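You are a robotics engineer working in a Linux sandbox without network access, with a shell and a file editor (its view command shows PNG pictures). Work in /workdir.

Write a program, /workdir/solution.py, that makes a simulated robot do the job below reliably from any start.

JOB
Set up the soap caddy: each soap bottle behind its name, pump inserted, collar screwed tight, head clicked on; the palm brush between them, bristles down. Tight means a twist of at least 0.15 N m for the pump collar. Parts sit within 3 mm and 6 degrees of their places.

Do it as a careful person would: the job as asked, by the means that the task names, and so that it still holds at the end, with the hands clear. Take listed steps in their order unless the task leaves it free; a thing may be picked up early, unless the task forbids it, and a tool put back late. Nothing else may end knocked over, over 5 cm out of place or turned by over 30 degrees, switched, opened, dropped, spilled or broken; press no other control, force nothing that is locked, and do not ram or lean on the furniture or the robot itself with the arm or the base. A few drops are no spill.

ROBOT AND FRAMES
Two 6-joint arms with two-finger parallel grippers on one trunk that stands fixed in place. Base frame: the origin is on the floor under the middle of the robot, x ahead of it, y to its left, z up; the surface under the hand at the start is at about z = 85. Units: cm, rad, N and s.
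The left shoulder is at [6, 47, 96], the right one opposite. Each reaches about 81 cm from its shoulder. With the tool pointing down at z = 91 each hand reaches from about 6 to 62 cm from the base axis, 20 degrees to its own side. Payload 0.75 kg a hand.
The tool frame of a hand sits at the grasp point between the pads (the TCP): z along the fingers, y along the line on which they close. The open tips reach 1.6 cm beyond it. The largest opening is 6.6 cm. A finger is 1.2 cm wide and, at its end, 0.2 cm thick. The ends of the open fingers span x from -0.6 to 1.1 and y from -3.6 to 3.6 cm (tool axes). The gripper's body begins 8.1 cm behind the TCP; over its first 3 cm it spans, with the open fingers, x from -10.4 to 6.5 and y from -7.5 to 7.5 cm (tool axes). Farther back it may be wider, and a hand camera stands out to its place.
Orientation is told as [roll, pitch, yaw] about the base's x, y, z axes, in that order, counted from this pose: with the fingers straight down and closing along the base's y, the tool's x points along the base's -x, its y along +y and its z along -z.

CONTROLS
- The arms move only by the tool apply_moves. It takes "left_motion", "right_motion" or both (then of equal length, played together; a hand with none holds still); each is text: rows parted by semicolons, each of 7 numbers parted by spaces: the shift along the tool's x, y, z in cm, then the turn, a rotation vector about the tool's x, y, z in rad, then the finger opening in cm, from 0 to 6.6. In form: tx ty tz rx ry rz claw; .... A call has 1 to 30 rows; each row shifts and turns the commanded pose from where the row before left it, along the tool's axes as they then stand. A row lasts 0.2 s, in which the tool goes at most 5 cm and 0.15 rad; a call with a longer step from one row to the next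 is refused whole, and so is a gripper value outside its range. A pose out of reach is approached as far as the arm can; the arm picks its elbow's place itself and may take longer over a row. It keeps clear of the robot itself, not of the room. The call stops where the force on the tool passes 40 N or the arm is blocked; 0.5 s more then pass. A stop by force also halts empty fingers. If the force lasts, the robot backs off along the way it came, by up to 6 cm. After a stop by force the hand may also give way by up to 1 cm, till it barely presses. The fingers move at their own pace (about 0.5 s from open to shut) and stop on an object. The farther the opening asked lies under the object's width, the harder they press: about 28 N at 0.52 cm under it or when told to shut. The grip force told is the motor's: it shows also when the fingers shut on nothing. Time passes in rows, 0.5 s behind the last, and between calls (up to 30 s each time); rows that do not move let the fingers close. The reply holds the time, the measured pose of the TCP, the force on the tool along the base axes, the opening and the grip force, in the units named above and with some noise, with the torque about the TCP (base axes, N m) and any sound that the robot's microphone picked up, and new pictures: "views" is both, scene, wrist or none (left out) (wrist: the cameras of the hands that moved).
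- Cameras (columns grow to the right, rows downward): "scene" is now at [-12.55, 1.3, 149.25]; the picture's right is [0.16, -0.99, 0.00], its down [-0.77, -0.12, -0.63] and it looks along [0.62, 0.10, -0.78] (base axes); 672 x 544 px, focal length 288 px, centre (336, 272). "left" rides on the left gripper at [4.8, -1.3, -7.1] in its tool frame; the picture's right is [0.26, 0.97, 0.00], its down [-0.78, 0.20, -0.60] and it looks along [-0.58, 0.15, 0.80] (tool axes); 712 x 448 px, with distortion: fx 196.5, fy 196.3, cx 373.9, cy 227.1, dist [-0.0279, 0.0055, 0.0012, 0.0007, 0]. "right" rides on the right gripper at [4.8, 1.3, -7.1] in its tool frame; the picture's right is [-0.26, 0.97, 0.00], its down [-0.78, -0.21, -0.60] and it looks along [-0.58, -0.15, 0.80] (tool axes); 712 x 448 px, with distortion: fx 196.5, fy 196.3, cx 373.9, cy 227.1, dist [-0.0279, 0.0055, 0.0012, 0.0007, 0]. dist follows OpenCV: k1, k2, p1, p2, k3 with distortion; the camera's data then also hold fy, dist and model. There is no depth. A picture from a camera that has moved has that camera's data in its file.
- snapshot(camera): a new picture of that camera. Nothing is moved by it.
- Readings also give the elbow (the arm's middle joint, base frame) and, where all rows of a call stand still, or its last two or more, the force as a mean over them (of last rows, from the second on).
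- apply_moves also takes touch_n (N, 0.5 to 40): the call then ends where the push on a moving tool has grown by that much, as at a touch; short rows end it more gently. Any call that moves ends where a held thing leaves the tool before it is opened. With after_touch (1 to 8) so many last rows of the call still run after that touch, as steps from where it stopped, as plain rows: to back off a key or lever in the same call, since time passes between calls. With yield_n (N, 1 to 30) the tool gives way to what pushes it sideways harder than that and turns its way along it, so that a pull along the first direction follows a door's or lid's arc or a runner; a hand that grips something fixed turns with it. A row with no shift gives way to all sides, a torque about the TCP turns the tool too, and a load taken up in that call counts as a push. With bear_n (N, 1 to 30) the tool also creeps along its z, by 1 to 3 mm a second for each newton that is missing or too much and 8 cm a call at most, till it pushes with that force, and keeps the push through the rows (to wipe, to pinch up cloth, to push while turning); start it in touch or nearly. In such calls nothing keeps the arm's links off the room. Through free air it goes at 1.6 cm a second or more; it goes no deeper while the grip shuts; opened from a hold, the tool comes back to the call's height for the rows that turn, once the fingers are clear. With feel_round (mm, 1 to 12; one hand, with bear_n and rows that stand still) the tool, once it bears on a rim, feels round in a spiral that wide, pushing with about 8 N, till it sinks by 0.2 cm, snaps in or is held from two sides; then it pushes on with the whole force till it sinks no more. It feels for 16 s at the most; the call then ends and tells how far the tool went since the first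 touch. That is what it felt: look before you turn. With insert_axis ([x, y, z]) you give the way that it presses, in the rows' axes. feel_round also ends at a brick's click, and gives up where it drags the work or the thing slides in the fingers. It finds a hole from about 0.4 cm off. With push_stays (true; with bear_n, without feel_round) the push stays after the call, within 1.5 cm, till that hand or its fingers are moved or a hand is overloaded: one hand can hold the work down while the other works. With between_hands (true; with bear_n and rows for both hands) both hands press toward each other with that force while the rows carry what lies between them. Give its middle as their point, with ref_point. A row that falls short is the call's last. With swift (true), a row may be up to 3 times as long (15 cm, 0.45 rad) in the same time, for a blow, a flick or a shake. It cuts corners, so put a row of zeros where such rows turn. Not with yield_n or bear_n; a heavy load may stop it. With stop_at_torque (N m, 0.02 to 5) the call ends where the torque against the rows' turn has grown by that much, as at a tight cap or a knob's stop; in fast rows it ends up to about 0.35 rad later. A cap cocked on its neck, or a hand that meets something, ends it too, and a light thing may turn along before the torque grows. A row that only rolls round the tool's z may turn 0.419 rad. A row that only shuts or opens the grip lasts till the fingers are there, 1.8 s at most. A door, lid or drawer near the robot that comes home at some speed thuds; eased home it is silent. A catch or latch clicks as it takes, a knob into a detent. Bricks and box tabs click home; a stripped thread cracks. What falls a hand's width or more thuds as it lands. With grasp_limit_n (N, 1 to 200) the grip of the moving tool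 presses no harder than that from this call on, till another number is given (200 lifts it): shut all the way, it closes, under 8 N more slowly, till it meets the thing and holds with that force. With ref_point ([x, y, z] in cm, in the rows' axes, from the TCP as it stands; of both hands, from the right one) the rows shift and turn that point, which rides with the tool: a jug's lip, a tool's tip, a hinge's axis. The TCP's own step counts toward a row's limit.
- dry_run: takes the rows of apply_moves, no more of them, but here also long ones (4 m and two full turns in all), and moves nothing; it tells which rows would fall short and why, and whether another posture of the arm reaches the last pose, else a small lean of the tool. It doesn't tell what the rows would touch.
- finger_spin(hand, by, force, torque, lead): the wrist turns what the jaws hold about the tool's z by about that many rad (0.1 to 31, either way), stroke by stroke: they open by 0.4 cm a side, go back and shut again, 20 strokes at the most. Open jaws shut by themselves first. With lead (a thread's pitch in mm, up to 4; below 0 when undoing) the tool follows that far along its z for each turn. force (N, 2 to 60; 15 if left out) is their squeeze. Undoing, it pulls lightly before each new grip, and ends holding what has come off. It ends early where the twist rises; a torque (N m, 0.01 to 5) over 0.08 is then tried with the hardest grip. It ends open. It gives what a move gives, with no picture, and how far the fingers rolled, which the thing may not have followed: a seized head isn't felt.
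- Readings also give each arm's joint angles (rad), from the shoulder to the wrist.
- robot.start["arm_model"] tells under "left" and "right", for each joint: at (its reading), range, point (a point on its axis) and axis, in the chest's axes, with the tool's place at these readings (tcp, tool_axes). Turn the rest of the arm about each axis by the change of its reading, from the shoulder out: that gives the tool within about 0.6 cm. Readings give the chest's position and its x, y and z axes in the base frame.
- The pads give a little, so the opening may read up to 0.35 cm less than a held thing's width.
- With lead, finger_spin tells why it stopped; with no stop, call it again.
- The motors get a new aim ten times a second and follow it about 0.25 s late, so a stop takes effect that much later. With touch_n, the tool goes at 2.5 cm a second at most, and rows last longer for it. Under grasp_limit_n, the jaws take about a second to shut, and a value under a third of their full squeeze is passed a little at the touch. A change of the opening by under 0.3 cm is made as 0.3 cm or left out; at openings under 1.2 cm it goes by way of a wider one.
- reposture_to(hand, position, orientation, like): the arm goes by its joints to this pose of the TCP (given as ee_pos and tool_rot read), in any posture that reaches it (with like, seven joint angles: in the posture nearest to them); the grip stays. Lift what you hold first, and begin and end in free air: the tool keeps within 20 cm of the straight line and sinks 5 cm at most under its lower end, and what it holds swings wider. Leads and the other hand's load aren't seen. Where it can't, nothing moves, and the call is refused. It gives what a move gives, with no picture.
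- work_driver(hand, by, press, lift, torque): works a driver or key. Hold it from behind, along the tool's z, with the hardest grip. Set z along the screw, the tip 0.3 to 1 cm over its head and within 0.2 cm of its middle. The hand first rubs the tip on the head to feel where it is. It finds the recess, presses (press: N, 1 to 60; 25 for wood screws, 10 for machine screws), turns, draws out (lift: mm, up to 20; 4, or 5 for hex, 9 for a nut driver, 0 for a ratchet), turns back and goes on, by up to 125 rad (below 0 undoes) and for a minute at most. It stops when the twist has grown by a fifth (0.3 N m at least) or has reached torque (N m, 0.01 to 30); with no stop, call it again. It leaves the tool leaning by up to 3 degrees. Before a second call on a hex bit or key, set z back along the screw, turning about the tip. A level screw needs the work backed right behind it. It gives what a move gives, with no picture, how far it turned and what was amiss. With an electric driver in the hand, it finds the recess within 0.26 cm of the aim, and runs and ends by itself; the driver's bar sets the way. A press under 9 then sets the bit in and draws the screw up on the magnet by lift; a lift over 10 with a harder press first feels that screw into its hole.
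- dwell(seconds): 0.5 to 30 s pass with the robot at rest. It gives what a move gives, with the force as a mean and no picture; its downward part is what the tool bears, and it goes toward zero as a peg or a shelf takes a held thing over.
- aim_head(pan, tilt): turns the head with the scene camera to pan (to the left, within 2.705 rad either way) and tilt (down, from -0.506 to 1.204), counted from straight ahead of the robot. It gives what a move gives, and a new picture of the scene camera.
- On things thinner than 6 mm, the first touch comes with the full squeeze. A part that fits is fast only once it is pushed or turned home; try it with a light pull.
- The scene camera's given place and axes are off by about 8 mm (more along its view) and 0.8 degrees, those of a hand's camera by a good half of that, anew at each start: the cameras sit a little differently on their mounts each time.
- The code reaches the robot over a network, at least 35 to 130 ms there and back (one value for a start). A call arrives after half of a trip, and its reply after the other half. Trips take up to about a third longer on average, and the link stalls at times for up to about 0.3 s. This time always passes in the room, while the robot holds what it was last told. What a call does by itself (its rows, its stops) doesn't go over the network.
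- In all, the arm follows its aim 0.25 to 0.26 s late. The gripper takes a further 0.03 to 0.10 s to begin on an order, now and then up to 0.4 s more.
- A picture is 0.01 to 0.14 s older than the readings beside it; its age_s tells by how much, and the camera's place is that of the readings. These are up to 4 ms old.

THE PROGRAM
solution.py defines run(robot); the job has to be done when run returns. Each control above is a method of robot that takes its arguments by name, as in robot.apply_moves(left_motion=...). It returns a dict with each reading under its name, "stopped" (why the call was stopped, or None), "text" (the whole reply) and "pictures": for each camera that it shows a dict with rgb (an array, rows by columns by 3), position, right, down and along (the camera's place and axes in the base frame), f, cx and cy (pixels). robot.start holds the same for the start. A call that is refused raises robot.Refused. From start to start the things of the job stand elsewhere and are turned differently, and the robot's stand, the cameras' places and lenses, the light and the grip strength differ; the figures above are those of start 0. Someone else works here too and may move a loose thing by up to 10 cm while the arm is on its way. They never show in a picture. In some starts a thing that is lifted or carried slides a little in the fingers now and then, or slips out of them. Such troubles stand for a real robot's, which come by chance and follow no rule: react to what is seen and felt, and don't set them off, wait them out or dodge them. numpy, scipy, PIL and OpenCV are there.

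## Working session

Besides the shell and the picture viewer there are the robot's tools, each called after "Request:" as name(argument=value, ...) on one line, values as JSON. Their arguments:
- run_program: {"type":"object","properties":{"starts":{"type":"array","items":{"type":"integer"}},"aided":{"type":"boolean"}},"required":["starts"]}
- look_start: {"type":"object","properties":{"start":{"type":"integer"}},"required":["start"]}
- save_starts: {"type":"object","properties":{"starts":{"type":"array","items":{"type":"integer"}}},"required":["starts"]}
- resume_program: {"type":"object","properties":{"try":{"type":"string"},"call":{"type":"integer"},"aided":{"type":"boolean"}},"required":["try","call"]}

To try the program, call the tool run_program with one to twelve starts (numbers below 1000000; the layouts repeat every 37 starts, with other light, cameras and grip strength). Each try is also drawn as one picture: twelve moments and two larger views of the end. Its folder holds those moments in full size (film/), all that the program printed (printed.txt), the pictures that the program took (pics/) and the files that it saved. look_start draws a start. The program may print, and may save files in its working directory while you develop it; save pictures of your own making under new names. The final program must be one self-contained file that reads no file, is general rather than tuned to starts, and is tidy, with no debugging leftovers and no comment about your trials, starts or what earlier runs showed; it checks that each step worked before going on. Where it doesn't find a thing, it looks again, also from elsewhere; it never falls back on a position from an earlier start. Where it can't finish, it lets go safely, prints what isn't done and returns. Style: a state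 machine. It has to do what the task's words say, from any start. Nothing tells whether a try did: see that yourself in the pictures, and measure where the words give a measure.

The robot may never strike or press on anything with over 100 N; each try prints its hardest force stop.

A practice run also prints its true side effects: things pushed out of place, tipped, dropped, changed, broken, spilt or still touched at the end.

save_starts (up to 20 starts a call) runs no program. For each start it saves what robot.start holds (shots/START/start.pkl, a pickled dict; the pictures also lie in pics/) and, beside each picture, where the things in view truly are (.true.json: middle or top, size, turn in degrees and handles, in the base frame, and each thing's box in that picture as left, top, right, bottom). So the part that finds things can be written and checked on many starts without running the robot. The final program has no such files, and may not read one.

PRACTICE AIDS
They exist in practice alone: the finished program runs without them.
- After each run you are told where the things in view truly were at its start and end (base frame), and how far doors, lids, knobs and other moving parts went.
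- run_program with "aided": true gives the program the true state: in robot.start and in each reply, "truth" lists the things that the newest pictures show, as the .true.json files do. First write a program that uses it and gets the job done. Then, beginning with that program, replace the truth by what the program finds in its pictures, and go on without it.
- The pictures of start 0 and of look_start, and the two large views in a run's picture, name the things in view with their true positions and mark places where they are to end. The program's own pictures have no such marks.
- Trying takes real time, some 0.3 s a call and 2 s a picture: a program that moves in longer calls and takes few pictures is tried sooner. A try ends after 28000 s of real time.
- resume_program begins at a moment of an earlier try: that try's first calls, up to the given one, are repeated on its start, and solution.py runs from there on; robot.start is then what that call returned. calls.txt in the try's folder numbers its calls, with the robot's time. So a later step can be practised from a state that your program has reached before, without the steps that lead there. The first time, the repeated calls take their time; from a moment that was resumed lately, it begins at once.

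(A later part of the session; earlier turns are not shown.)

```bash
cd /workdir && wc -l src/* dev/* && cat dev/build.sh && cat src/a_geometry.py src/b_arm.py
```

```text
    163 src/a_geometry.py
    222 src/b_arm.py
    288 src/c_things.py
     94 src/d_calib.py
    300 src/e_plan.py
    155 src/f_scene.py
    553 src/g_job.py
   1135 dev/all.py
      3 dev/build.sh
     22 dev/cam.py
     87 dev/devlib.py
     17 dev/e1.py
     28 dev/e2.py
     14 dev/e3.py
     30 dev/e4.py
     18 dev/e5.py
     15 dev/e6.py
     17 dev/e7.py
     18 dev/e8.py
   8241 dev/g.png
   6224 dev/g2.png
     22 dev/grid.py
     27 dev/kin.py
     19 dev/lay.py
     30 dev/lib0.py
   7941 dev/m1.png
     14 dev/mont.py
    831 dev/oldall.py
     10 dev/reach.py
     18 dev/t1.py
     21 dev/t10.py
     20 dev/t11.py
     12 dev/t12.py
     23 dev/t13.py
     16 dev/t14.py
     26 dev/t15.py
     13 dev/t16.py
     45 dev/t17.py
     15 dev/t18.py
     25 dev/t19.py
     20 dev/t2.py
     22 dev/t20.py
     23 dev/t21.py
     32 dev/t22.py
     15 dev/t23.py
     35 dev/t3.py
     38 dev/t4.py
     25 dev/t5.py
     46 dev/t6.py
      9 dev/t7.py
     49 dev/t8.py
     13 dev/t9.py
      9 dev/tab.py
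     46 dev/vis.py
  27154 total
#!/bin/bash
# build.sh [experiment file]
cd /workdir; cat src/*.py dev/devlib.py > dev/all.py; cat dev/all.py $1 > solution.py; python3 -m py_compile solution.py
from enum import Enum, auto
from itertools import product
from typing import NamedTuple

import cv2
import numpy as np
from scipy.spatial import cKDTree
from scipy.spatial.transform import Rotation

UP = np.array([0.0, 0.0, 1.0])
TOOL_DOWN = np.diag([-1.0, 1.0, -1.0])
COUNTER = 85.0


# ---------------------------------------------------------------- geometry

def turn(vector):
    """Rotation matrix of a rotation vector."""
    return cv2.Rodrigues(np.array(vector, float))[0]


def turn_vector(matrix):
    return Rotation.from_matrix(matrix).as_rotvec()


def about(axis, angles):
    """Rotation matrices about one of the frame's axes."""
    matrices, a, b = np.zeros(np.shape(angles) + (3, 3)), (axis + 1) % 3, (axis + 2) % 3
    matrices[..., axis, axis] = 1
    matrices[..., a, a] = matrices[..., b, b] = np.cos(angles)
    matrices[..., b, a], matrices[..., a, b] = np.sin(angles), -np.sin(angles)
    return matrices


def about_y(angles):
    return about(1, angles)


def about_z(angles):
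    return about(2, angles)


def inverse(rotations):
    return np.swapaxes(rotations, -1, -2)


def leaning(heading, lean, roll=0.0):
    """Tool axes with the fingers leaning from straight down toward a heading."""
    return about_z(heading) @ about_y(-lean) @ TOOL_DOWN @ about_z(roll)


def unit(vector):
    return vector / (np.linalg.norm(vector, axis=-1, keepdims=True) + 1e-12)


def wrap(angle):
    return (angle + np.pi) % (2 * np.pi) - np.pi


def norm(vector):
    return float(np.linalg.norm(vector))


def ramp(value, zero, one):
    return np.clip((value - zero) / (one - zero), 0, 1)


def cross(a, b):
    a, b = np.asarray(a), np.asarray(b)
    return a[..., [1, 2, 0]] * b[..., [2, 0, 1]] - a[..., [2, 0, 1]] * b[..., [1, 2, 0]]


def sample(image, pixels):
    """Bilinear image values at an array of pixel positions."""
    flat = pixels.reshape(-1, 2).astype(np.float32)
    count = len(flat)
    grid = np.resize(flat, (count // 1024 + 1, 1024, 2))
    values = cv2.remap(image, grid[..., 0], grid[..., 1], cv2.INTER_LINEAR,
                       borderMode=cv2.BORDER_REPLICATE)
    return values.reshape((-1,) + image.shape[2:])[:count].reshape(pixels.shape[:-1] + image.shape[2:])


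class View:
    """One picture with its lens and the best known pose of its camera."""

    def __init__(self, picture):
        self.rgb = picture["rgb"]
        self.position = np.array(picture["position"], float)
        axes = np.array([picture["right"], picture["down"], picture["along"]], float).T
        self.axes = Rotation.from_matrix(axes).as_matrix()
        self.focal = np.array([picture["f"], picture.get("fy", picture["f"])], float)
        self.centre = np.array([picture["cx"], picture["cy"]], float) - 0.5
        self.distortion = np.array(picture.get("dist", np.zeros(5)), float)
        self.colour = cv2.GaussianBlur(self.rgb.astype(np.float32), (0, 0), 0.7)
        self.free = np.zeros(self.rgb.shape[:2], np.float32)
        self.free[4:-4, 4:-4] = 1.0
        self.arm = self.joints = None
        self.channels = {}

    def tint(self, colour):
        """The picture mixed into the one channel in which a colour stands out."""
        return self.kept(colour.mix, lambda: self.colour @ np.float32(colour.mix))

    def likeness(self, colour):
        """How much each pixel looks like a colour, from 0 to 1."""
        def work_out():
            red, green, blue = np.moveaxis(np.log(self.colour + 4), -1, 0)
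            like = ramp(self.colour.max(-1), *colour.bright)
            for ratio, (least, most) in ((red - green, colour.red), (blue - green, colour.blue)):
                like *= ramp(np.maximum(least - ratio, ratio - most), 0.1, 0.0)
            return like
        return self.kept(colour, work_out)

    def kept(self, key, work_out):
        if key not in self.channels:
            self.channels[key] = work_out()
        return self.channels[key]

    def local(self, points):
        return (np.asarray(points, float) - self.position) @ self.axes

    def pixels(self, local):
        depth = np.maximum(local[..., 2], 0.3)
        x, y = np.clip(local[..., 0] / depth, -3, 3), np.clip(local[..., 1] / depth, -3, 3)
        k1, k2, p1, p2, k3 = self.distortion
        r2 = x * x + y * y
        gain = 1 + r2 * (k1 + r2 * (k2 + r2 * k3))
        u = x * gain + 2 * p1 * x * y + p2 * (r2 + 2 * x * x)
        v = y * gain + p1 * (r2 + 2 * y * y) + 2 * p2 * x * y
        return np.stack([u, v], -1) * self.focal + self.centre

    def project(self, points):
        return self.pixels(self.local(points))

    def rays(self, pixels):
        lens = np.array([[self.focal[0], 0, self.centre[0]], [0, self.focal[1], self.centre[1]], [0, 0, 1]])
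        flat = cv2.undistortPointsIter(np.asarray(pixels, float).reshape(-1, 1, 2), lens,
                                       self.distortion, None, None, (3, 30, 1e-5)).reshape(-1, 2)
        return np.c_[flat, np.ones(len(flat))] @ self.axes.T

    def on_level(self, pixels, height):
        """Where the pixels' rays meet the level plane at this height."""
        rays = self.rays(pixels)
        return self.position + rays * ((height - self.position[2]) / np.minimum(rays[:, 2], -1e-6))[:, None]

    def sees(self, points):
        return (sample(self.free, self.project(points)) > 0.99) & (self.local(points)[..., 2] > 1)

    def cover(self, points, margin):
        """Mask of the pixels that the points' hull covers, with a margin in pixels."""
        local, mask = self.local(points), np.zeros(self.free.shape, np.uint8)
        if (local[:, 2] > 0.3).any():
            hull = cv2.convexHull(np.int32(self.pixels(local[local[:, 2] > 0.3]).round()))
            cv2.polylines(cv2.fillConvexPoly(mask, hull, 1), [hull], True, 1, 2 * margin + 1)
        return mask > 0

    def outline(self, points, tangents, outward):
        """Pixels of points on an outline, and its outward normals in the picture."""
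        pixels = self.project(points)
        along = self.project(points + 0.02 * tangents) - pixels
        normals = unit(np.c_[along[:, 1], -along[:, 0]])
        side = ((self.project(points + 0.02 * outward) - pixels) * normals).sum(1)
        return pixels, normals * np.where(side < 0, -1.0, 1.0)[:, None]


# ---------------------------------------------------------------- arms

MOVING_JOINTS = [0, 1, 3, 4, 5, 6]
JOINT_PLAY = np.radians([0.32, 0.72, 0.40, 0.14, 0.14, 0.16])
JOINT_STIFFNESS = np.array([50.0, 265.0, 250.0, 40.0, 60.0, 15.0])
OPEN = 6.6
# Cross sections of a finger: z, least and most x, and its inner and outer face beyond half the opening.
FINGER = np.array([[1.6, -0.35, 0.9, 0.0, 0.3], [-1.5, -1.3, 1.7, 0.2, 1.5], [-4.0, -2.1, 2.3, 0.4, 2.6],
                   [-5.2, -2.5, 3.0, 0.5, 2.9], [-6.0, -2.4, 2.7, 0.55, 2.9], [-8.1, -2.4, 2.5, 0.55, 2.9]])


class Setback(Exception):
    """A step did not go as planned."""


def finger_corners(section, gap, side):
    z, least, most, inner, outer = section
    return np.array([[x, side * (gap / 2 + y), z] for x in (least, most) for y in (inner, outer)])


class Arm:
    """Kinematics and motion of one arm. Poses are true poses; joints are as the motors read them."""

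    def __init__(self, robot, name):
        self.robot, self.name = robot, name
        model = robot.start["arm_model"][name]
        shoulder, elbow, wrist = np.array(model["point"])[[1, 3, 5]]
        self.shoulder = shoulder + robot.start["chest position"]
        self.side, self.sense = np.sign(shoulder[1]), np.sign(model["axis"][0][2])
        self.upper, self.fore, self.hand = norm(elbow - shoulder), norm(wrist - elbow), norm(model["tcp"] - wrist)
        self.bend = np.arctan2(cross(UP, elbow - shoulder) @ model["axis"][1], (elbow - shoulder)[2]) - model["at"][1]
        self.limits = np.array(model["range"])[MOVING_JOINTS]
        point, axes = self.chain(np.array(model["at"])[MOVING_JOINTS])[:2]
        camera = View(robot.start["pictures"][name])
        self.given_mount = (camera.position - point) @ axes, axes.T @ camera.axes
        # Joint offsets, shift of the arm's foot, shift and turn of the camera on its mount.
        self.errors = np.zeros(15)
        self.opening, self.partner, self.heard = OPEN, None, ""
        self.read(robot.start)
        self.forget_command()
        self.view_in(robot.start)

    # Kinematics, for one set of joint angles or for arrays of them

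    def chain(self, joints):
        """The TCP's pose and the joints' pivots and axes for exact joint angles."""
        waist, shoulder, elbow, twist, pitch, roll = np.moveaxis(joints, -1, 0)
        base = about_z(self.sense * waist)
        forearm = base @ about_y(shoulder + elbow) @ about_z(self.sense * twist)
        tool = forearm @ about_y(pitch) @ about_z(self.sense * roll)
        elbow_at = self.shoulder + self.upper * (base @ about_y(shoulder + self.bend))[..., 2]
        wrist_at = elbow_at + self.fore * forearm[..., 2]
        pivots = np.broadcast_arrays(self.shoulder, self.shoulder, elbow_at, wrist_at, wrist_at, wrist_at)
        hinges = (self.sense * base[..., 2], base[..., 1], base[..., 1],
                  self.sense * forearm[..., 2], forearm[..., 1], self.sense * tool[..., 2])
        return wrist_at + self.hand * tool[..., 2], tool, np.stack(pivots, -2), np.stack(hinges, -2)

    def true_chain(self, joints):
        point, axes, pivots, hinges = self.chain(joints + self.errors[:6])
        return point + self.errors[6:9], axes, pivots + self.errors[6:9], hinges

    def pose(self, joints=None):
        return self.true_chain(self.joints if joints is None else joints)[:2]

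    def mount(self):
        return self.given_mount[0] + self.errors[9:12], turn(self.errors[12:15]) @ self.given_mount[1]

    def camera_pose(self, joints):
        (point, axes), (offset, rotation) = self.pose(joints), self.mount()
        return point + axes @ offset, axes @ rotation

    def reach(self, wrist):
        """The first three exact joint angles that take the wrist to a point, or as near as it gets."""
        x, y, z = np.moveaxis(wrist - self.shoulder, -1, 0)
        cosine = (x * x + y * y + z * z - self.upper ** 2 - self.fore ** 2) / (2 * self.upper * self.fore)
        fold = np.arccos(np.clip(cosine, -1, 1))
        raised = np.arctan2(np.hypot(x, y), z) - np.arctan2(self.fore * np.sin(fold), self.upper + self.fore * np.cos(fold))
        return self.sense * np.arctan2(y, x), raised - self.bend, fold + self.bend

    def solve(self, points, axes, seed=np.zeros(6)):
        """Joint paths through rows of poses, with the wrist turning on smoothly from the seed."""
        waist, shoulder, elbow = self.reach(points - self.errors[6:9] - self.hand * axes[..., 2])
        wrist = inverse(about_z(self.sense * waist) @ about_y(shoulder + elbow)) @ axes

        def continued(angles, first, period):
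            return np.unwrap(np.concatenate([np.full_like(angles[..., :1], first), angles], -1), period=period)[..., 1:]

        bearing = self.sense * np.arctan2(wrist[..., 1, 2], wrist[..., 0, 2])
        twist = continued(bearing, seed[3], np.pi)
        pitch = np.arccos(np.clip(wrist[..., 2, 2], -1, 1)) * np.cos(twist - bearing)
        roll = self.sense * np.arctan2(wrist[..., 2, 1], -wrist[..., 2, 0]) + twist - bearing
        return np.stack([waist, shoulder, elbow, twist, pitch, continued(roll, seed[5], 2 * np.pi)], -1) - self.errors[:6]

    def postures(self, points, axes, seed=np.zeros(6)):
        """Joints for poses that do not follow one another."""
        return self.solve(points[..., None, :], axes[..., None, :, :], seed)[..., 0, :]

    def strain(self, joints):
        """How awkward postures are: zero at ease, infinite where the arm cannot work."""
        room = np.minimum(joints - self.limits[:, 0], self.limits[:, 1] - joints).min(-1)
        elbow, pitch = joints[..., 2], np.abs(joints[..., 4] + self.errors[4])
        awkward = ramp(room, 0.4, 0.1) + 3 * ramp(elbow, 1.0, 0.4) ** 2 + 2 * ramp(pitch, 0.5, 0.15) ** 2
        return np.where((room > 0.06) & (elbow > 0.36) & (pitch > 0.12), awkward, np.inf)

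    def heading_to(self, point):
        return np.arctan2(point[..., 1] - self.shoulder[1], point[..., 0] - self.shoulder[0])

    def line(self, point, axes, seed=None, step=1.0):
        """Joint path along a straight line to a pose."""
        seed = self.joints if seed is None else seed
        at, at_axes = self.pose(seed)
        rotation = turn_vector(axes @ at_axes.T)
        count = int(max(1, np.ceil(norm(point - at) / step), np.ceil(norm(rotation) / 0.1)))
        shares = np.arange(1, count + 1)[:, None] / count
        path = self.solve(at + shares * (point - at), Rotation.from_rotvec(shares * rotation).as_matrix() @ at_axes, seed)
        if norm(self.pose(path[-1])[0] - point) > 0.5 or np.abs(np.diff(np.vstack([seed, path]), axis=0)).max() > 0.7:
            raise Setback("the arm cannot follow a straight line here")
        return path

    def sweep(self, start, goal):
        """Joint path that turns all joints evenly to the goal."""
        points, axes = self.pose(np.linspace(start, goal, 7))
        size = max(np.linalg.norm(np.diff(points, axis=0), axis=1).max() / 3.5,
                   np.linalg.norm(turn_vector(axes[1:] @ inverse(axes[:-1])), axis=1).max() / 0.11)
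        count = int(max(1, np.ceil(6 * size), np.ceil(np.abs(goal - start).max() / 0.15)))
        return np.linspace(start, goal, count + 1)[1:]

    # Readings

    def read(self, reply):
        self.reply, name = reply, self.name
        self.gap = reply[name + "_finger_gap"]
        self.force = np.array(reply.get(name + "_mean force", reply[name + "_wrist_force"]))
        self.torque = np.array(reply[name + "_ft_torque"])
        self.joints = np.array(reply[name + "_joint angles"])[MOVING_JOINTS]
        if self.joints[2] > 0.7:
            wrist = reply[name + "_ee_pos"] - self.hand * self.chain(self.joints)[1][:, 2]
            self.joints[:3] = (self.joints[:3] + self.reach(wrist)) / 2

    def call(self, rows, **options):
        reply = self.robot.apply_moves(**{self.name + "_motion": ";".join(rows)}, **options)
        self.read(reply)
        self.partner.read(reply)
        self.heard += str(reply.get("heard", ""))
        return reply

    def view_in(self, reply):
        """The hand camera's view in a reply, with the hand's own fingers struck from it."""
        view = View(reply["pictures"][self.name])
        view.arm, view.joints = self, self.joints
        view.position, view.axes = self.camera_pose(self.joints)
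        point, axes = self.pose()
        for side, (near, far) in product((-1, 1), zip(FINGER, FINGER[1:])):
            corners = np.vstack([finger_corners(section, self.gap, side) for section in np.linspace(near, far, 6)])
            view.free[view.cover(point + corners @ axes.T, 4)] = 0
        self.lens = view
        return view

    def look(self):
        return self.view_in(self.call([f"0 0 0 0 0 0 {self.opening:.2f}"], views="wrist"))

    # Motion. The command is the goal, plus the lag that the joints' friction takes up, plus a load.

    def send(self, rows):
        for first in range(0, len(rows), 30):
            stopped = self.call(rows[first:first + 30])["stopped"]
            if stopped:
                self.forget_command()
                raise Setback(stopped)

    def forget_command(self):
        self.goal, self.lag, self.load, self.run = self.joints, np.zeros(6), np.zeros(6), np.zeros(6)

    def rows(self, aims):
        """Rows that take the command through these joint angles."""
        points, axes = self.chain(np.array(aims))[:2]
        rows = []
        for shift, frame, rotation in zip(np.diff(points, axis=0), axes, turn_vector(inverse(axes[:-1]) @ axes[1:])):
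            count = int(max(1, np.ceil(norm(shift) / 4.8), np.ceil(norm(rotation) / 0.145)))
            for k in range(count):
                values = *(shift @ frame @ turn(rotation * k / count) / count), *rotation / count, self.opening
                rows.append(" ".join(f"{value:.5f}" for value in values))
        return rows

    def anchor(self):
        """Count on from where the arm has got to, so that its sag is made up for."""
        slack = np.clip(self.goal + self.lag - self.joints, -JOINT_PLAY, JOINT_PLAY)
        self.goal, self.lag = self.joints, np.where(np.abs(self.run) > 0.03, self.lag, slack)

    def follow(self, path, rest=0, touching=False, push=0.0):
        """Run along a joint path, bearing down with a push in newtons."""
        if not touching:
            self.anchor()
        aims = [self.goal + self.lag + self.load]
        for joints in path:
            step = np.where(np.abs(joints - self.goal) > 0.0008, joints - self.goal, 0.0)
            self.lag = np.where(step != 0, np.sign(step) * JOINT_PLAY, self.lag)
            self.goal, self.run = self.goal + step, np.where(step * self.run < 0, 0.0, self.run) + step
            point, _, pivots, hinges = self.true_chain(self.goal)
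            self.load = -push * cross(hinges, point - pivots)[:, 2] / 100 / JOINT_STIFFNESS
            aims.append(self.goal + self.lag + self.load)
        self.send(self.rows(aims + aims[-1:] * rest))

    def relax(self):
        """Take the command back to where the arm is, so that it presses on nothing."""
        aims = np.linspace(self.goal + self.lag + self.load, self.joints, 3)
        self.forget_command()
        self.send(self.rows(aims))

    def settle(self, point, axes, level=0.1, height=0.2, tries=5):
        """Creep up on a pose till the readings agree with it."""
        for _ in range(tries):
            at, at_axes = self.pose()
            if norm((at - point)[:2]) < level and abs((at - point)[2]) < height and norm(turn_vector(axes @ at_axes.T)) < 0.02:
                break
            self.follow(self.line(point, axes), rest=1)

    def grip(self, opening):
        self.opening = opening
        self.send([f"0 0 0 0 0 0 {opening:.2f}"] * 3)
```

```bash
cd /workdir && cat src/c_things.py src/d_calib.py
```

```text
# ---------------------------------------------------------------- things

class Colour(NamedTuple):
    """Log ratios of red and of blue to green, the brightness at which it starts, and a telling channel mix."""
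    red: tuple
    blue: tuple
    bright: tuple
    mix: tuple = (0.25, 0.5, 0.25)


WHITE = Colour((-0.1, 0.16), (-0.24, 0.08), (85, 130))
CHROME = Colour((-0.25, 0.3), (-0.4, 0.2), (65, 115))
GREEN = Colour((-1.5, -0.35), (-0.75, -0.25), (30, 50), (-1.5, 1.5, 0.0))
ORANGE = Colour((0.36, 0.8), (-2.0, -0.68), (50, 80), (1.0, 0.0, -1.0))
WOOD = Colour((0.16, 0.36), (-0.58, -0.28), (55, 90), (1.0, 0.0, -1.0))


class Shape:
    """A body of revolution (heights and radii) with boxes on it (middle and half size), in its own axes."""

    def __init__(self, colour, profile=(), boxes=(), rings=(), two_way=False):
        self.colour, self.rings, self.two_way = colour, rings, two_way
        self.boxes = np.array(boxes, float).reshape(-1, 2, 3)
        self.profile = np.array([(profile[0][0], 0), *profile, (profile[-1][0], 0)] if profile else []).reshape(-1, 2)
        around = np.linspace(0, 2 * np.pi, 12, endpoint=False)
        self.pieces = [np.vstack([circle(z, r, around) for z, r in np.linspace(a, b, int(norm(b - a) / 1.5) + 2)])
                       for a, b in zip(self.profile, self.profile[1:]) if b[0] > a[0]]
        self.pieces += [box_points(middle, half, 1.5) for middle, half in self.boxes]
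        self.skin = np.unique(np.vstack(self.pieces).round(3), axis=0)
        self.height = self.skin[:, 2].max()
        self.radius = np.linalg.norm(self.skin[:, :2], axis=1).max()

    def distance(self, points):
        """Signed distance of points from the surface."""
        nearest = np.full(len(points), np.inf)
        if len(self.profile):
            flat = np.c_[points[:, 2], np.hypot(points[:, 0], points[:, 1])]
            offsets, edges = flat[:, None] - self.profile[:-1], np.diff(self.profile, axis=0)
            share = np.clip((offsets * edges).sum(-1) / (edges ** 2).sum(-1), 0, 1)
            nearest = np.sqrt(((offsets - share[..., None] * edges) ** 2).sum(-1).min(1))
            nearest[flat[:, 1] < np.interp(flat[:, 0], *self.profile.T, left=-1, right=-1)] *= -1
        for middle, half in self.boxes:
            beyond = np.abs(points - middle) - half
            nearest = np.minimum(nearest, np.linalg.norm(np.maximum(beyond, 0), axis=1) + np.minimum(beyond.max(1), 0))
        return nearest

    def outline(self, eye, step):
        """Points, tangents and outward directions of the edges that show from the eye."""
        if self.rings:
            return join([arc(z, r, np.arange(0, 2 * np.pi, step / r), (0, way)) for z, r, way in self.rings])
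        parts = [box_outline(eye, middle, half, step) for middle, half in self.boxes]
        points, tangents, outward = join(parts + list(revolved_outline(self.profile, eye, step)))
        beside, sight = points + 0.12 * outward, unit(eye - points)
        line = beside[:, None] + np.linspace(-1, 1, 41)[:, None] ** 3 * 11 * sight[:, None]
        bare = self.distance(line.reshape(-1, 3)).reshape(line.shape[:2]).min(1) > 0
        return points[bare], tangents[bare], outward[bare]


def join(outlines):
    return tuple(np.vstack(column) for column in zip(*outlines))


def circle(z, radius, angles):
    return np.c_[radius * np.cos(angles), radius * np.sin(angles), np.full(len(angles), z)]


def arc(z, radius, angles, normal):
    return circle(z, radius, angles), circle(0, 1, angles + np.pi / 2), circle(*normal, angles)


def box_points(middle, half, step):
    """Points on the faces of a box."""
    grid = np.stack(np.meshgrid(*[np.linspace(-1, 1, int(2 * size / step) + 2) for size in half]), -1).reshape(-1, 3)
    return middle + grid[np.abs(grid).max(1) > 0.999] * half


def box_outline(eye, middle, half, step):
    eye, parts = eye - middle, []
    for a in range(3):
        b, c = (a + 1) % 3, (a + 2) % 3
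        along = np.arange(-half[a] + step * 0.7, half[a] - step / 2, step)
        for sign_b, sign_c in ((-1, -1), (-1, 1), (1, -1), (1, 1)):
            if (sign_b * eye[b] > half[b]) != (sign_c * eye[c] > half[c]):
                out = np.zeros((len(along), 3))
                out[:, b], out[:, c] = sign_b, sign_c
                parts.append((middle + out * half + along[:, None] * np.eye(3)[a],
                              np.tile(np.eye(3)[a], (len(along), 1)), unit(out)))
    return join(parts)


def revolved_outline(profile, eye, step):
    edges = np.diff(profile, axis=0)
    normals = unit(np.c_[-edges[:, 1], edges[:, 0]])
    away, toward = norm(eye[:2]), np.arctan2(eye[1], eye[0])
    for k, ((z, r), edge, (lift, flare)) in enumerate(zip(profile, edges, normals)):
        cosine = (r - lift * (eye[2] - z) / flare) / away if flare > 1e-3 else 2.0
        if abs(cosine) < 1:
            shares = np.arange(step / 2, norm(edge), step)[:, None] / norm(edge)
            for angle in toward + np.array([[-1], [1]]) * np.arccos(cosine):
                along = circle(*edge, angle)
                yield (circle(z, r, angle) + shares * along, np.repeat(unit(along), len(shares), 0),
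                       np.repeat(circle(lift, flare, angle), len(shares), 0))
        if k:
            angles = np.arange(0, 2 * np.pi, step / r)
            sight = eye - circle(z, r, angles)
            below, above = ((circle(*normal, angles) * sight).sum(1) > 0 for normal in normals[k - 1:k + 1])
            yield arc(z, r, angles[below != above], unit(normals[k - 1] + normals[k]))


BOTTLE_PROFILE = [(0.0, 2.5), (0.15, 2.6), (8.3, 2.6), (9.25, 2.45), (10.1, 1.3), (11.48, 1.3), (11.58, 1.2)]
SHAPES = {
    "caddy": Shape(WHITE, boxes=[[(0, 0, 1.55), (10.98, 3.49, 1.39)]]),
    "stand": Shape(WHITE, boxes=[[(0, 0, 0.25), (5.5, 3.0, 0.25)], [(0, 0, 9.1), (5.4, 1.8, 0.3)],
                                 [(5.2, 0, 4.6), (0.2, 1.8, 4.2)], [(-5.2, 0, 4.6), (0.2, 1.8, 4.2)]]),
    "dish bottle": Shape(GREEN, BOTTLE_PROFILE),
    "hand bottle": Shape(ORANGE, BOTTLE_PROFILE),
    "brush": Shape(WOOD, [(0.0, 2.15), (3.0, 2.22), (4.1, 1.2), (4.6, 1.2), (5.9, 1.65), (6.7, 1.6), (7.35, 1.0)]),
    "collar": Shape(CHROME, [(0.0, 1.7), (1.8, 1.7)], rings=[(1.8, 1.68, 1), (1.8, 0.58, -1)]),
    "head": Shape(WHITE, [(0.0, 1.19), (2.0, 1.19), (2.19, 1.0)], [[(2.28, 0, 1.7), (1.3, 0.38, 0.32)]], two_way=True),
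    "insert": Shape(WHITE, [(0.0, 0.31), (4.7, 0.31), (5.7, 0.75), (8.5, 0.75), (8.5, 1.25), (8.8, 1.25),
                            (8.8, 0.55), (12.0, 0.55), (12.1, 0.46)], two_way=True),
}


class Thing:
    """A thing's kind and pose (the middle of its foot, and its axes), and the things that it carries."""

    def __init__(self, kind, foot, axes=np.eye(3)):
        self.kind, self.shape = kind, SHAPES[kind]
        self.foot, self.axes = np.array(foot, float), axes
        self.carries, self.fast, self.set_aside = [], False, False

    def at(self, local):
        return self.foot + np.asarray(local, float) @ self.axes.T

    def local(self, points):
        return (points - self.foot) @ self.axes

    def on_axis(self, height):
        return self.at([0, 0, height])

    def middle(self):
        return self.on_axis(self.shape.height / 2)

    def tilt(self):
        return float(np.arccos(np.clip(self.axes[2, 2], -1, 1)))

    def family(self):
        return [self] + [thing for child in self.carries for thing in child.family()]

    def part(self, kind):
        return next((thing for thing in self.family() if thing.kind == kind), None)

    def place(self, foot, axes):
        """Give the thing a new pose; what it carries goes along."""
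        for child in self.carries:
            child.place(foot + axes @ self.local(child.foot), axes @ self.axes.T @ child.axes)
        self.foot, self.axes = foot, axes

    def moved(self, shift=(0, 0, 0), rotation=np.eye(3), pivot=None):
        """A bare copy, shifted, and turned about a height on its axis."""
        centre = self.middle() if pivot is None else self.on_axis(pivot)
        return Thing(self.kind, centre + shift + rotation @ (self.foot - centre), rotation @ self.axes)

    def cover(self, view):
        """Mask of the pixels that the thing takes up in a view."""
        return np.any([view.cover(self.at(piece), 2) for piece in self.shape.pieces], 0)

    def distance(self, points, within):
        """Signed distance of points from the thing, capped at a limit."""
        local, distances = self.local(points), np.zeros(points.shape[:-1]) + within
        near = ((np.hypot(local[..., 0], local[..., 1]) < self.shape.radius + within)
                & (np.abs(local[..., 2] - self.shape.height / 2) < self.shape.height / 2 + within))
        distances[near] = np.minimum(self.shape.distance(local[near]), distances[near])
        return distances

    def outline(self, view, others=(), step=None):
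        """The edges that show in a view, less those that other things hide."""
        step = step or max(0.1, min(0.4, self.shape.radius / 8))
        points, tangents, outward = (part @ self.axes.T for part in self.shape.outline(self.local(view.position), step))
        points = points + self.foot
        sight = view.position - points
        depths = np.minimum(0.2 + np.linspace(0, 5, 56) ** 2, np.linalg.norm(sight, axis=1)[:, None])
        line = (points + 0.1 * outward)[:, None] + depths[..., None] * unit(sight)[:, None]
        bare = np.ones(len(points), bool)
        for other in others:
            bare &= other.distance(line, 0.2).min(1) > 0.1
        return points[bare], tangents[bare], outward[bare]


# ---------------------------------------------------------------- fitting things to pictures

def find_edges(image, pixels, normals, reach, two_way):
    """Strongest fall (or change) of the image along each normal: the edge pixels and their contrast."""
    steps = np.arange(-reach - 1.5, reach + 1.51, 0.5)
    profile = sample(image, pixels[:, None] + steps[None, :, None] * normals[:, None])
    fall, steps = profile[:, :-4] - profile[:, 4:], steps[2:-2]
    if two_way:
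        fall = np.sqrt(np.mean(fall ** 2, -1))
    best = np.argmax(fall[:, 1:-1] * np.exp(-0.5 * (steps[1:-1] / reach) ** 2), 1) + 1
    before, peak, after = (fall[np.arange(len(pixels)), best + k] for k in (-1, 0, 1))
    shift = steps[best] + 0.25 * np.clip((before - after) / np.minimum(before - 2 * peak + after, -1e-6), -2, 2)
    return pixels + shift[:, None] * normals, peak * ((peak >= before) & (peak >= after))


def edge_rows(view, shape, outline, reach, contrast=10):
    """Match an outline to edges: the points, their misfit in pixels, its gradient in space, how many are in view."""
    seen = view.sees(outline[0])
    if not seen.any():
        return np.zeros((0, 3)), np.zeros(0), np.zeros((0, 3)), 0
    points = outline[0][seen]
    pixels, normals = view.outline(*(part[seen] for part in outline))
    image = view.colour if shape.two_way else view.tint(shape.colour)
    edges, strength = find_edges(image, pixels, normals, reach, shape.two_way)
    good = (strength > contrast) & (sample(view.free, edges) > 0.99)
    gradient = np.stack([((view.project(points + 0.01 * axis) - pixels) * normals).sum(1) * 100 for axis in np.eye(3)], 1)
    return points[good], ((pixels - edges) * normals).sum(1)[good], gradient[good], len(points)


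def robust_weights(misfit, scale):
    return 1.0 / (1.0 + (misfit / scale) ** 2)


def slope_of(image, blur):
    """The gradient of a blurred image, scaled so that it gives the height of a step."""
    soft = cv2.GaussianBlur(image, (0, 0), blur)
    return np.dstack([cv2.Sobel(soft, -1, 1, 0), cv2.Sobel(soft, -1, 0, 1)]) * np.float32(0.31 * np.hypot(blur, 0.9))


def uncovered(view, things):
    """The usable part of a picture, less what these things take up."""
    free = view.free.copy()
    for thing in things:
        free[thing.cover(view)] = 0
    return free


def search(view, free, trials, extent):
    """Shift trial poses of a thing over a level range. Returns scored poses, best first, that don't overlap."""
    shape, distance = trials[0].shape, norm(trials[0].middle() - view.position)
    pixel = distance / view.focal[0]
    step = max(min(0.4, max(extent) / 15), shape.radius / 12 * min(1, max(extent) / 4), 1.3 * pixel)
    shifts = np.array(list(product(*(step * np.arange(-(size // step), size // step + 1) for size in extent), [0])))
    like = view.likeness(shape.colour)
    slope, body = slope_of(like, max(0.7, 0.5 * step / pixel)) * free[..., None], like * free
    found = []
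    for trial in trials:
        points, _, outward = trial.outline(view)
        core = (points - 0.3 * outward)[::max(1, len(points) // 14)]
        fill = sample(body, view.project(core + shifts[:, None])).mean(1)
        hopeful, fill = shifts[fill > 0.2], fill[fill > 0.2]
        tiles = np.round(hopeful / (distance / 6)) @ [1000, 1, 0]
        for tile in np.unique(tiles):
            group = hopeful[tiles == tile]
            outline = trial.moved(group.mean(0)).outline(view, step=max(2.5 * pixel, shape.radius / 10))
            pixels = view.project(outline[0] + (group - group.mean(0))[:, None])
            falls = -(sample(slope, pixels) * view.outline(*outline)[1]).sum(-1)
            scores = 0.8 * np.clip(falls, -0.5, 0.9).mean(1) + 0.2 * fill[tiles == tile]
            found += [(scores[k], trial, group[k]) for k in np.argsort(-scores)[:25]]
    best = []
    for score, trial, shift in sorted(found, key=lambda entry: -entry[0])[:1500]:
        if len(best) < 6 and all(norm(trial.middle() + shift - other.middle()) > 3.0 for _, other in best):
            best.append((float(score), trial.moved(shift)))
    return best


def fit(thing, views, others, spread, frame=np.eye(3), pivot=None, reaches=(6, 4, 3, 2, 2)):
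    """Settle a copy of a thing on the edges in the views. Returns the share of its outline that fits, and the copy.

    spread: how far it may shift along, and turn about, the frame's axes; it turns about the height pivot."""
    spread = np.r_[spread, 0.3] + 1e-5
    change, share = np.zeros(7), 0.0
    for reach in reaches:
        normal, pull, seen, met = np.diag(spread ** -2.0), change / spread ** 2, 0, 0
        centre = thing.middle() if pivot is None else thing.on_axis(pivot)
        for view in views:
            points, misfit, gradient, count = edge_rows(view, thing.shape, thing.outline(view, others), reach)
            misfit = misfit + change[6]
            jacobian = np.c_[gradient @ frame, cross(points - centre, gradient) @ frame, np.ones(len(points))]
            weighted = jacobian.T * robust_weights(misfit, reach / 3) * 0.5
            normal, pull = normal + weighted @ jacobian, pull + weighted @ misfit
            seen, met = seen + count, met + (np.abs(misfit) < 1.3).sum()
        step = -np.linalg.solve(normal, pull)
        thing = thing.moved(frame @ step[:3], turn(frame @ step[3:6]), pivot)
        change, share = change + step, met / max(seen, 25)
    return share, thing


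# ---------------------------------------------------------------- calibration

ERROR_SPREAD = np.r_[[0.02, 0.015, 0.015, 0.04, 0.04, 0.04], [1.0] * 3, [0.4, 0.4, 0.7], [0.008] * 3]


def lock_on_caddy(view, caddy, others, spread):
    """Turn and shift a view's camera till the caddy's outline lies on its edges. Returns the share that fits."""
    slope = slope_of(view.tint(WHITE), 2.0) * view.free[..., None]
    outline = caddy.outline(view, others, 0.6)
    normals, local = view.outline(*outline)[1], view.local(outline[0])
    angles = np.arange(-spread, spread + 1e-6, 0.012)
    turns = np.array([turn([a, b, 0]) for a in angles for b in angles])
    scores = np.clip(-(sample(slope, view.pixels(local @ turns)) * normals).sum(-1), -10, 60).sum(1)
    view.axes = view.axes @ turns[np.argmax(scores)]
    origin, share = view.position.copy(), 0.0
    for reach in (9, 7, 5, 4, 3, 2, 2):
        points, misfit, gradient, seen = edge_rows(view, caddy.shape, caddy.outline(view, others), reach, 18)
        jacobian = -np.c_[gradient, cross(points - view.position, gradient)]
        weighted = jacobian.T * robust_weights(misfit, reach / 3)
        prior = np.diag([2.0] * 3 + [100.0] * 3)
        step = -np.linalg.solve(weighted @ jacobian + prior, weighted @ misfit + prior @ np.r_[view.position - origin, 0, 0, 0])
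        view.position, view.axes = view.position + step[:3], turn(step[3:]) @ view.axes
        share = (np.abs(misfit) < 1).sum() / max(seen, 60)
    return share


def error_jacobian(view, points, gradient):
    """How the misfit of points that stand in the room changes with the arm's errors."""
    _, axes, pivots, hinges = view.arm.true_chain(view.joints)
    joints = np.stack([(cross(hinge, points - pivot) * gradient).sum(1) for pivot, hinge in zip(pivots, hinges)], 1)
    return -np.c_[joints, gradient, gradient @ axes, cross(points - view.position, gradient) @ axes]


class Calibration:
    """Finds both arms' errors and the caddy's place from hand-camera views of the caddy."""

    def __init__(self, arms, caddy, others):
        self.arms, self.caddy, self.others, self.views = arms, caddy, others, []
        self.caddy_change, self.bias = np.zeros(3), np.zeros(2)

    def count(self, arm):
        return sum(view.arm is arm for view in self.views)

    def add(self, view):
        """Take in a view if the caddy shows in it."""
        known = self.count(view.arm)
        if lock_on_caddy(view, self.caddy, self.others, 0.2 if known < 2 else 0.1 if known < 5 else 0.04) < 0.55:
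            return
        points = self.caddy.outline(view)[0]
        view.anchors = points, view.project(points)
        self.views.append(view)
        for reach in (None, None, None, 3, 2, 1.5):
            self.adjust(reach)

    def place_cameras(self):
        for view in self.views:
            view.position, view.axes = view.arm.camera_pose(view.joints)

    def rows(self, view, reach):
        if reach:
            return edge_rows(view, self.caddy.shape, self.caddy.outline(view, self.others), reach, 18)[:3]
        points, pixels = view.anchors
        at = view.project(points)
        gradient = np.stack([(view.project(points + 0.01 * axis) - at) * 100 for axis in np.eye(3)], 2)
        return np.repeat(points, 2, 0), (at - pixels).ravel(), gradient.reshape(-1, 3)

    def adjust(self, reach):
        """One Gauss-Newton step over all views, against the edges or against each view's own fit."""
        spread = np.r_[ERROR_SPREAD, 0.3, ERROR_SPREAD, 0.3, 1.5, 1.5, 0.03]
        state = np.r_[self.arms[0].errors, self.bias[0], self.arms[1].errors, self.bias[1], self.caddy_change]
        normal, pull = np.diag(spread ** -2.0), state / spread ** 2
        self.shares = []
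        self.place_cameras()
        for view in self.views:
            index = self.arms.index(view.arm)
            points, misfit, gradient = self.rows(view, reach)
            jacobian = np.zeros((len(points), 35))
            jacobian[:, 16 * index:16 * index + 15] = error_jacobian(view, points, gradient)
            if reach:
                misfit = misfit + self.bias[index]
                jacobian[:, 16 * index + 15] = 1
                jacobian[:, 32:] = np.c_[gradient[:, :2], cross(points - self.caddy.foot, gradient)[:, 2]]
            weighted = jacobian.T * robust_weights(misfit, reach / 3 if reach else 4.0) * (2.0 if reach else 0.1)
            normal, pull = normal + weighted @ jacobian, pull + weighted @ misfit
            self.shares.append((np.abs(misfit) < 1).sum() / max(len(misfit), 40))
        step = -np.linalg.solve(normal, pull)
        for index, arm in enumerate(self.arms):
            arm.errors = arm.errors + step[16 * index:16 * index + 15]
            self.bias[index] += step[16 * index + 15]
        self.caddy_change += step[32:]
        self.caddy.place(self.caddy.foot + np.r_[step[32:34], 0], about_z(step[34]) @ self.caddy.axes)
        self.place_cameras()
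```

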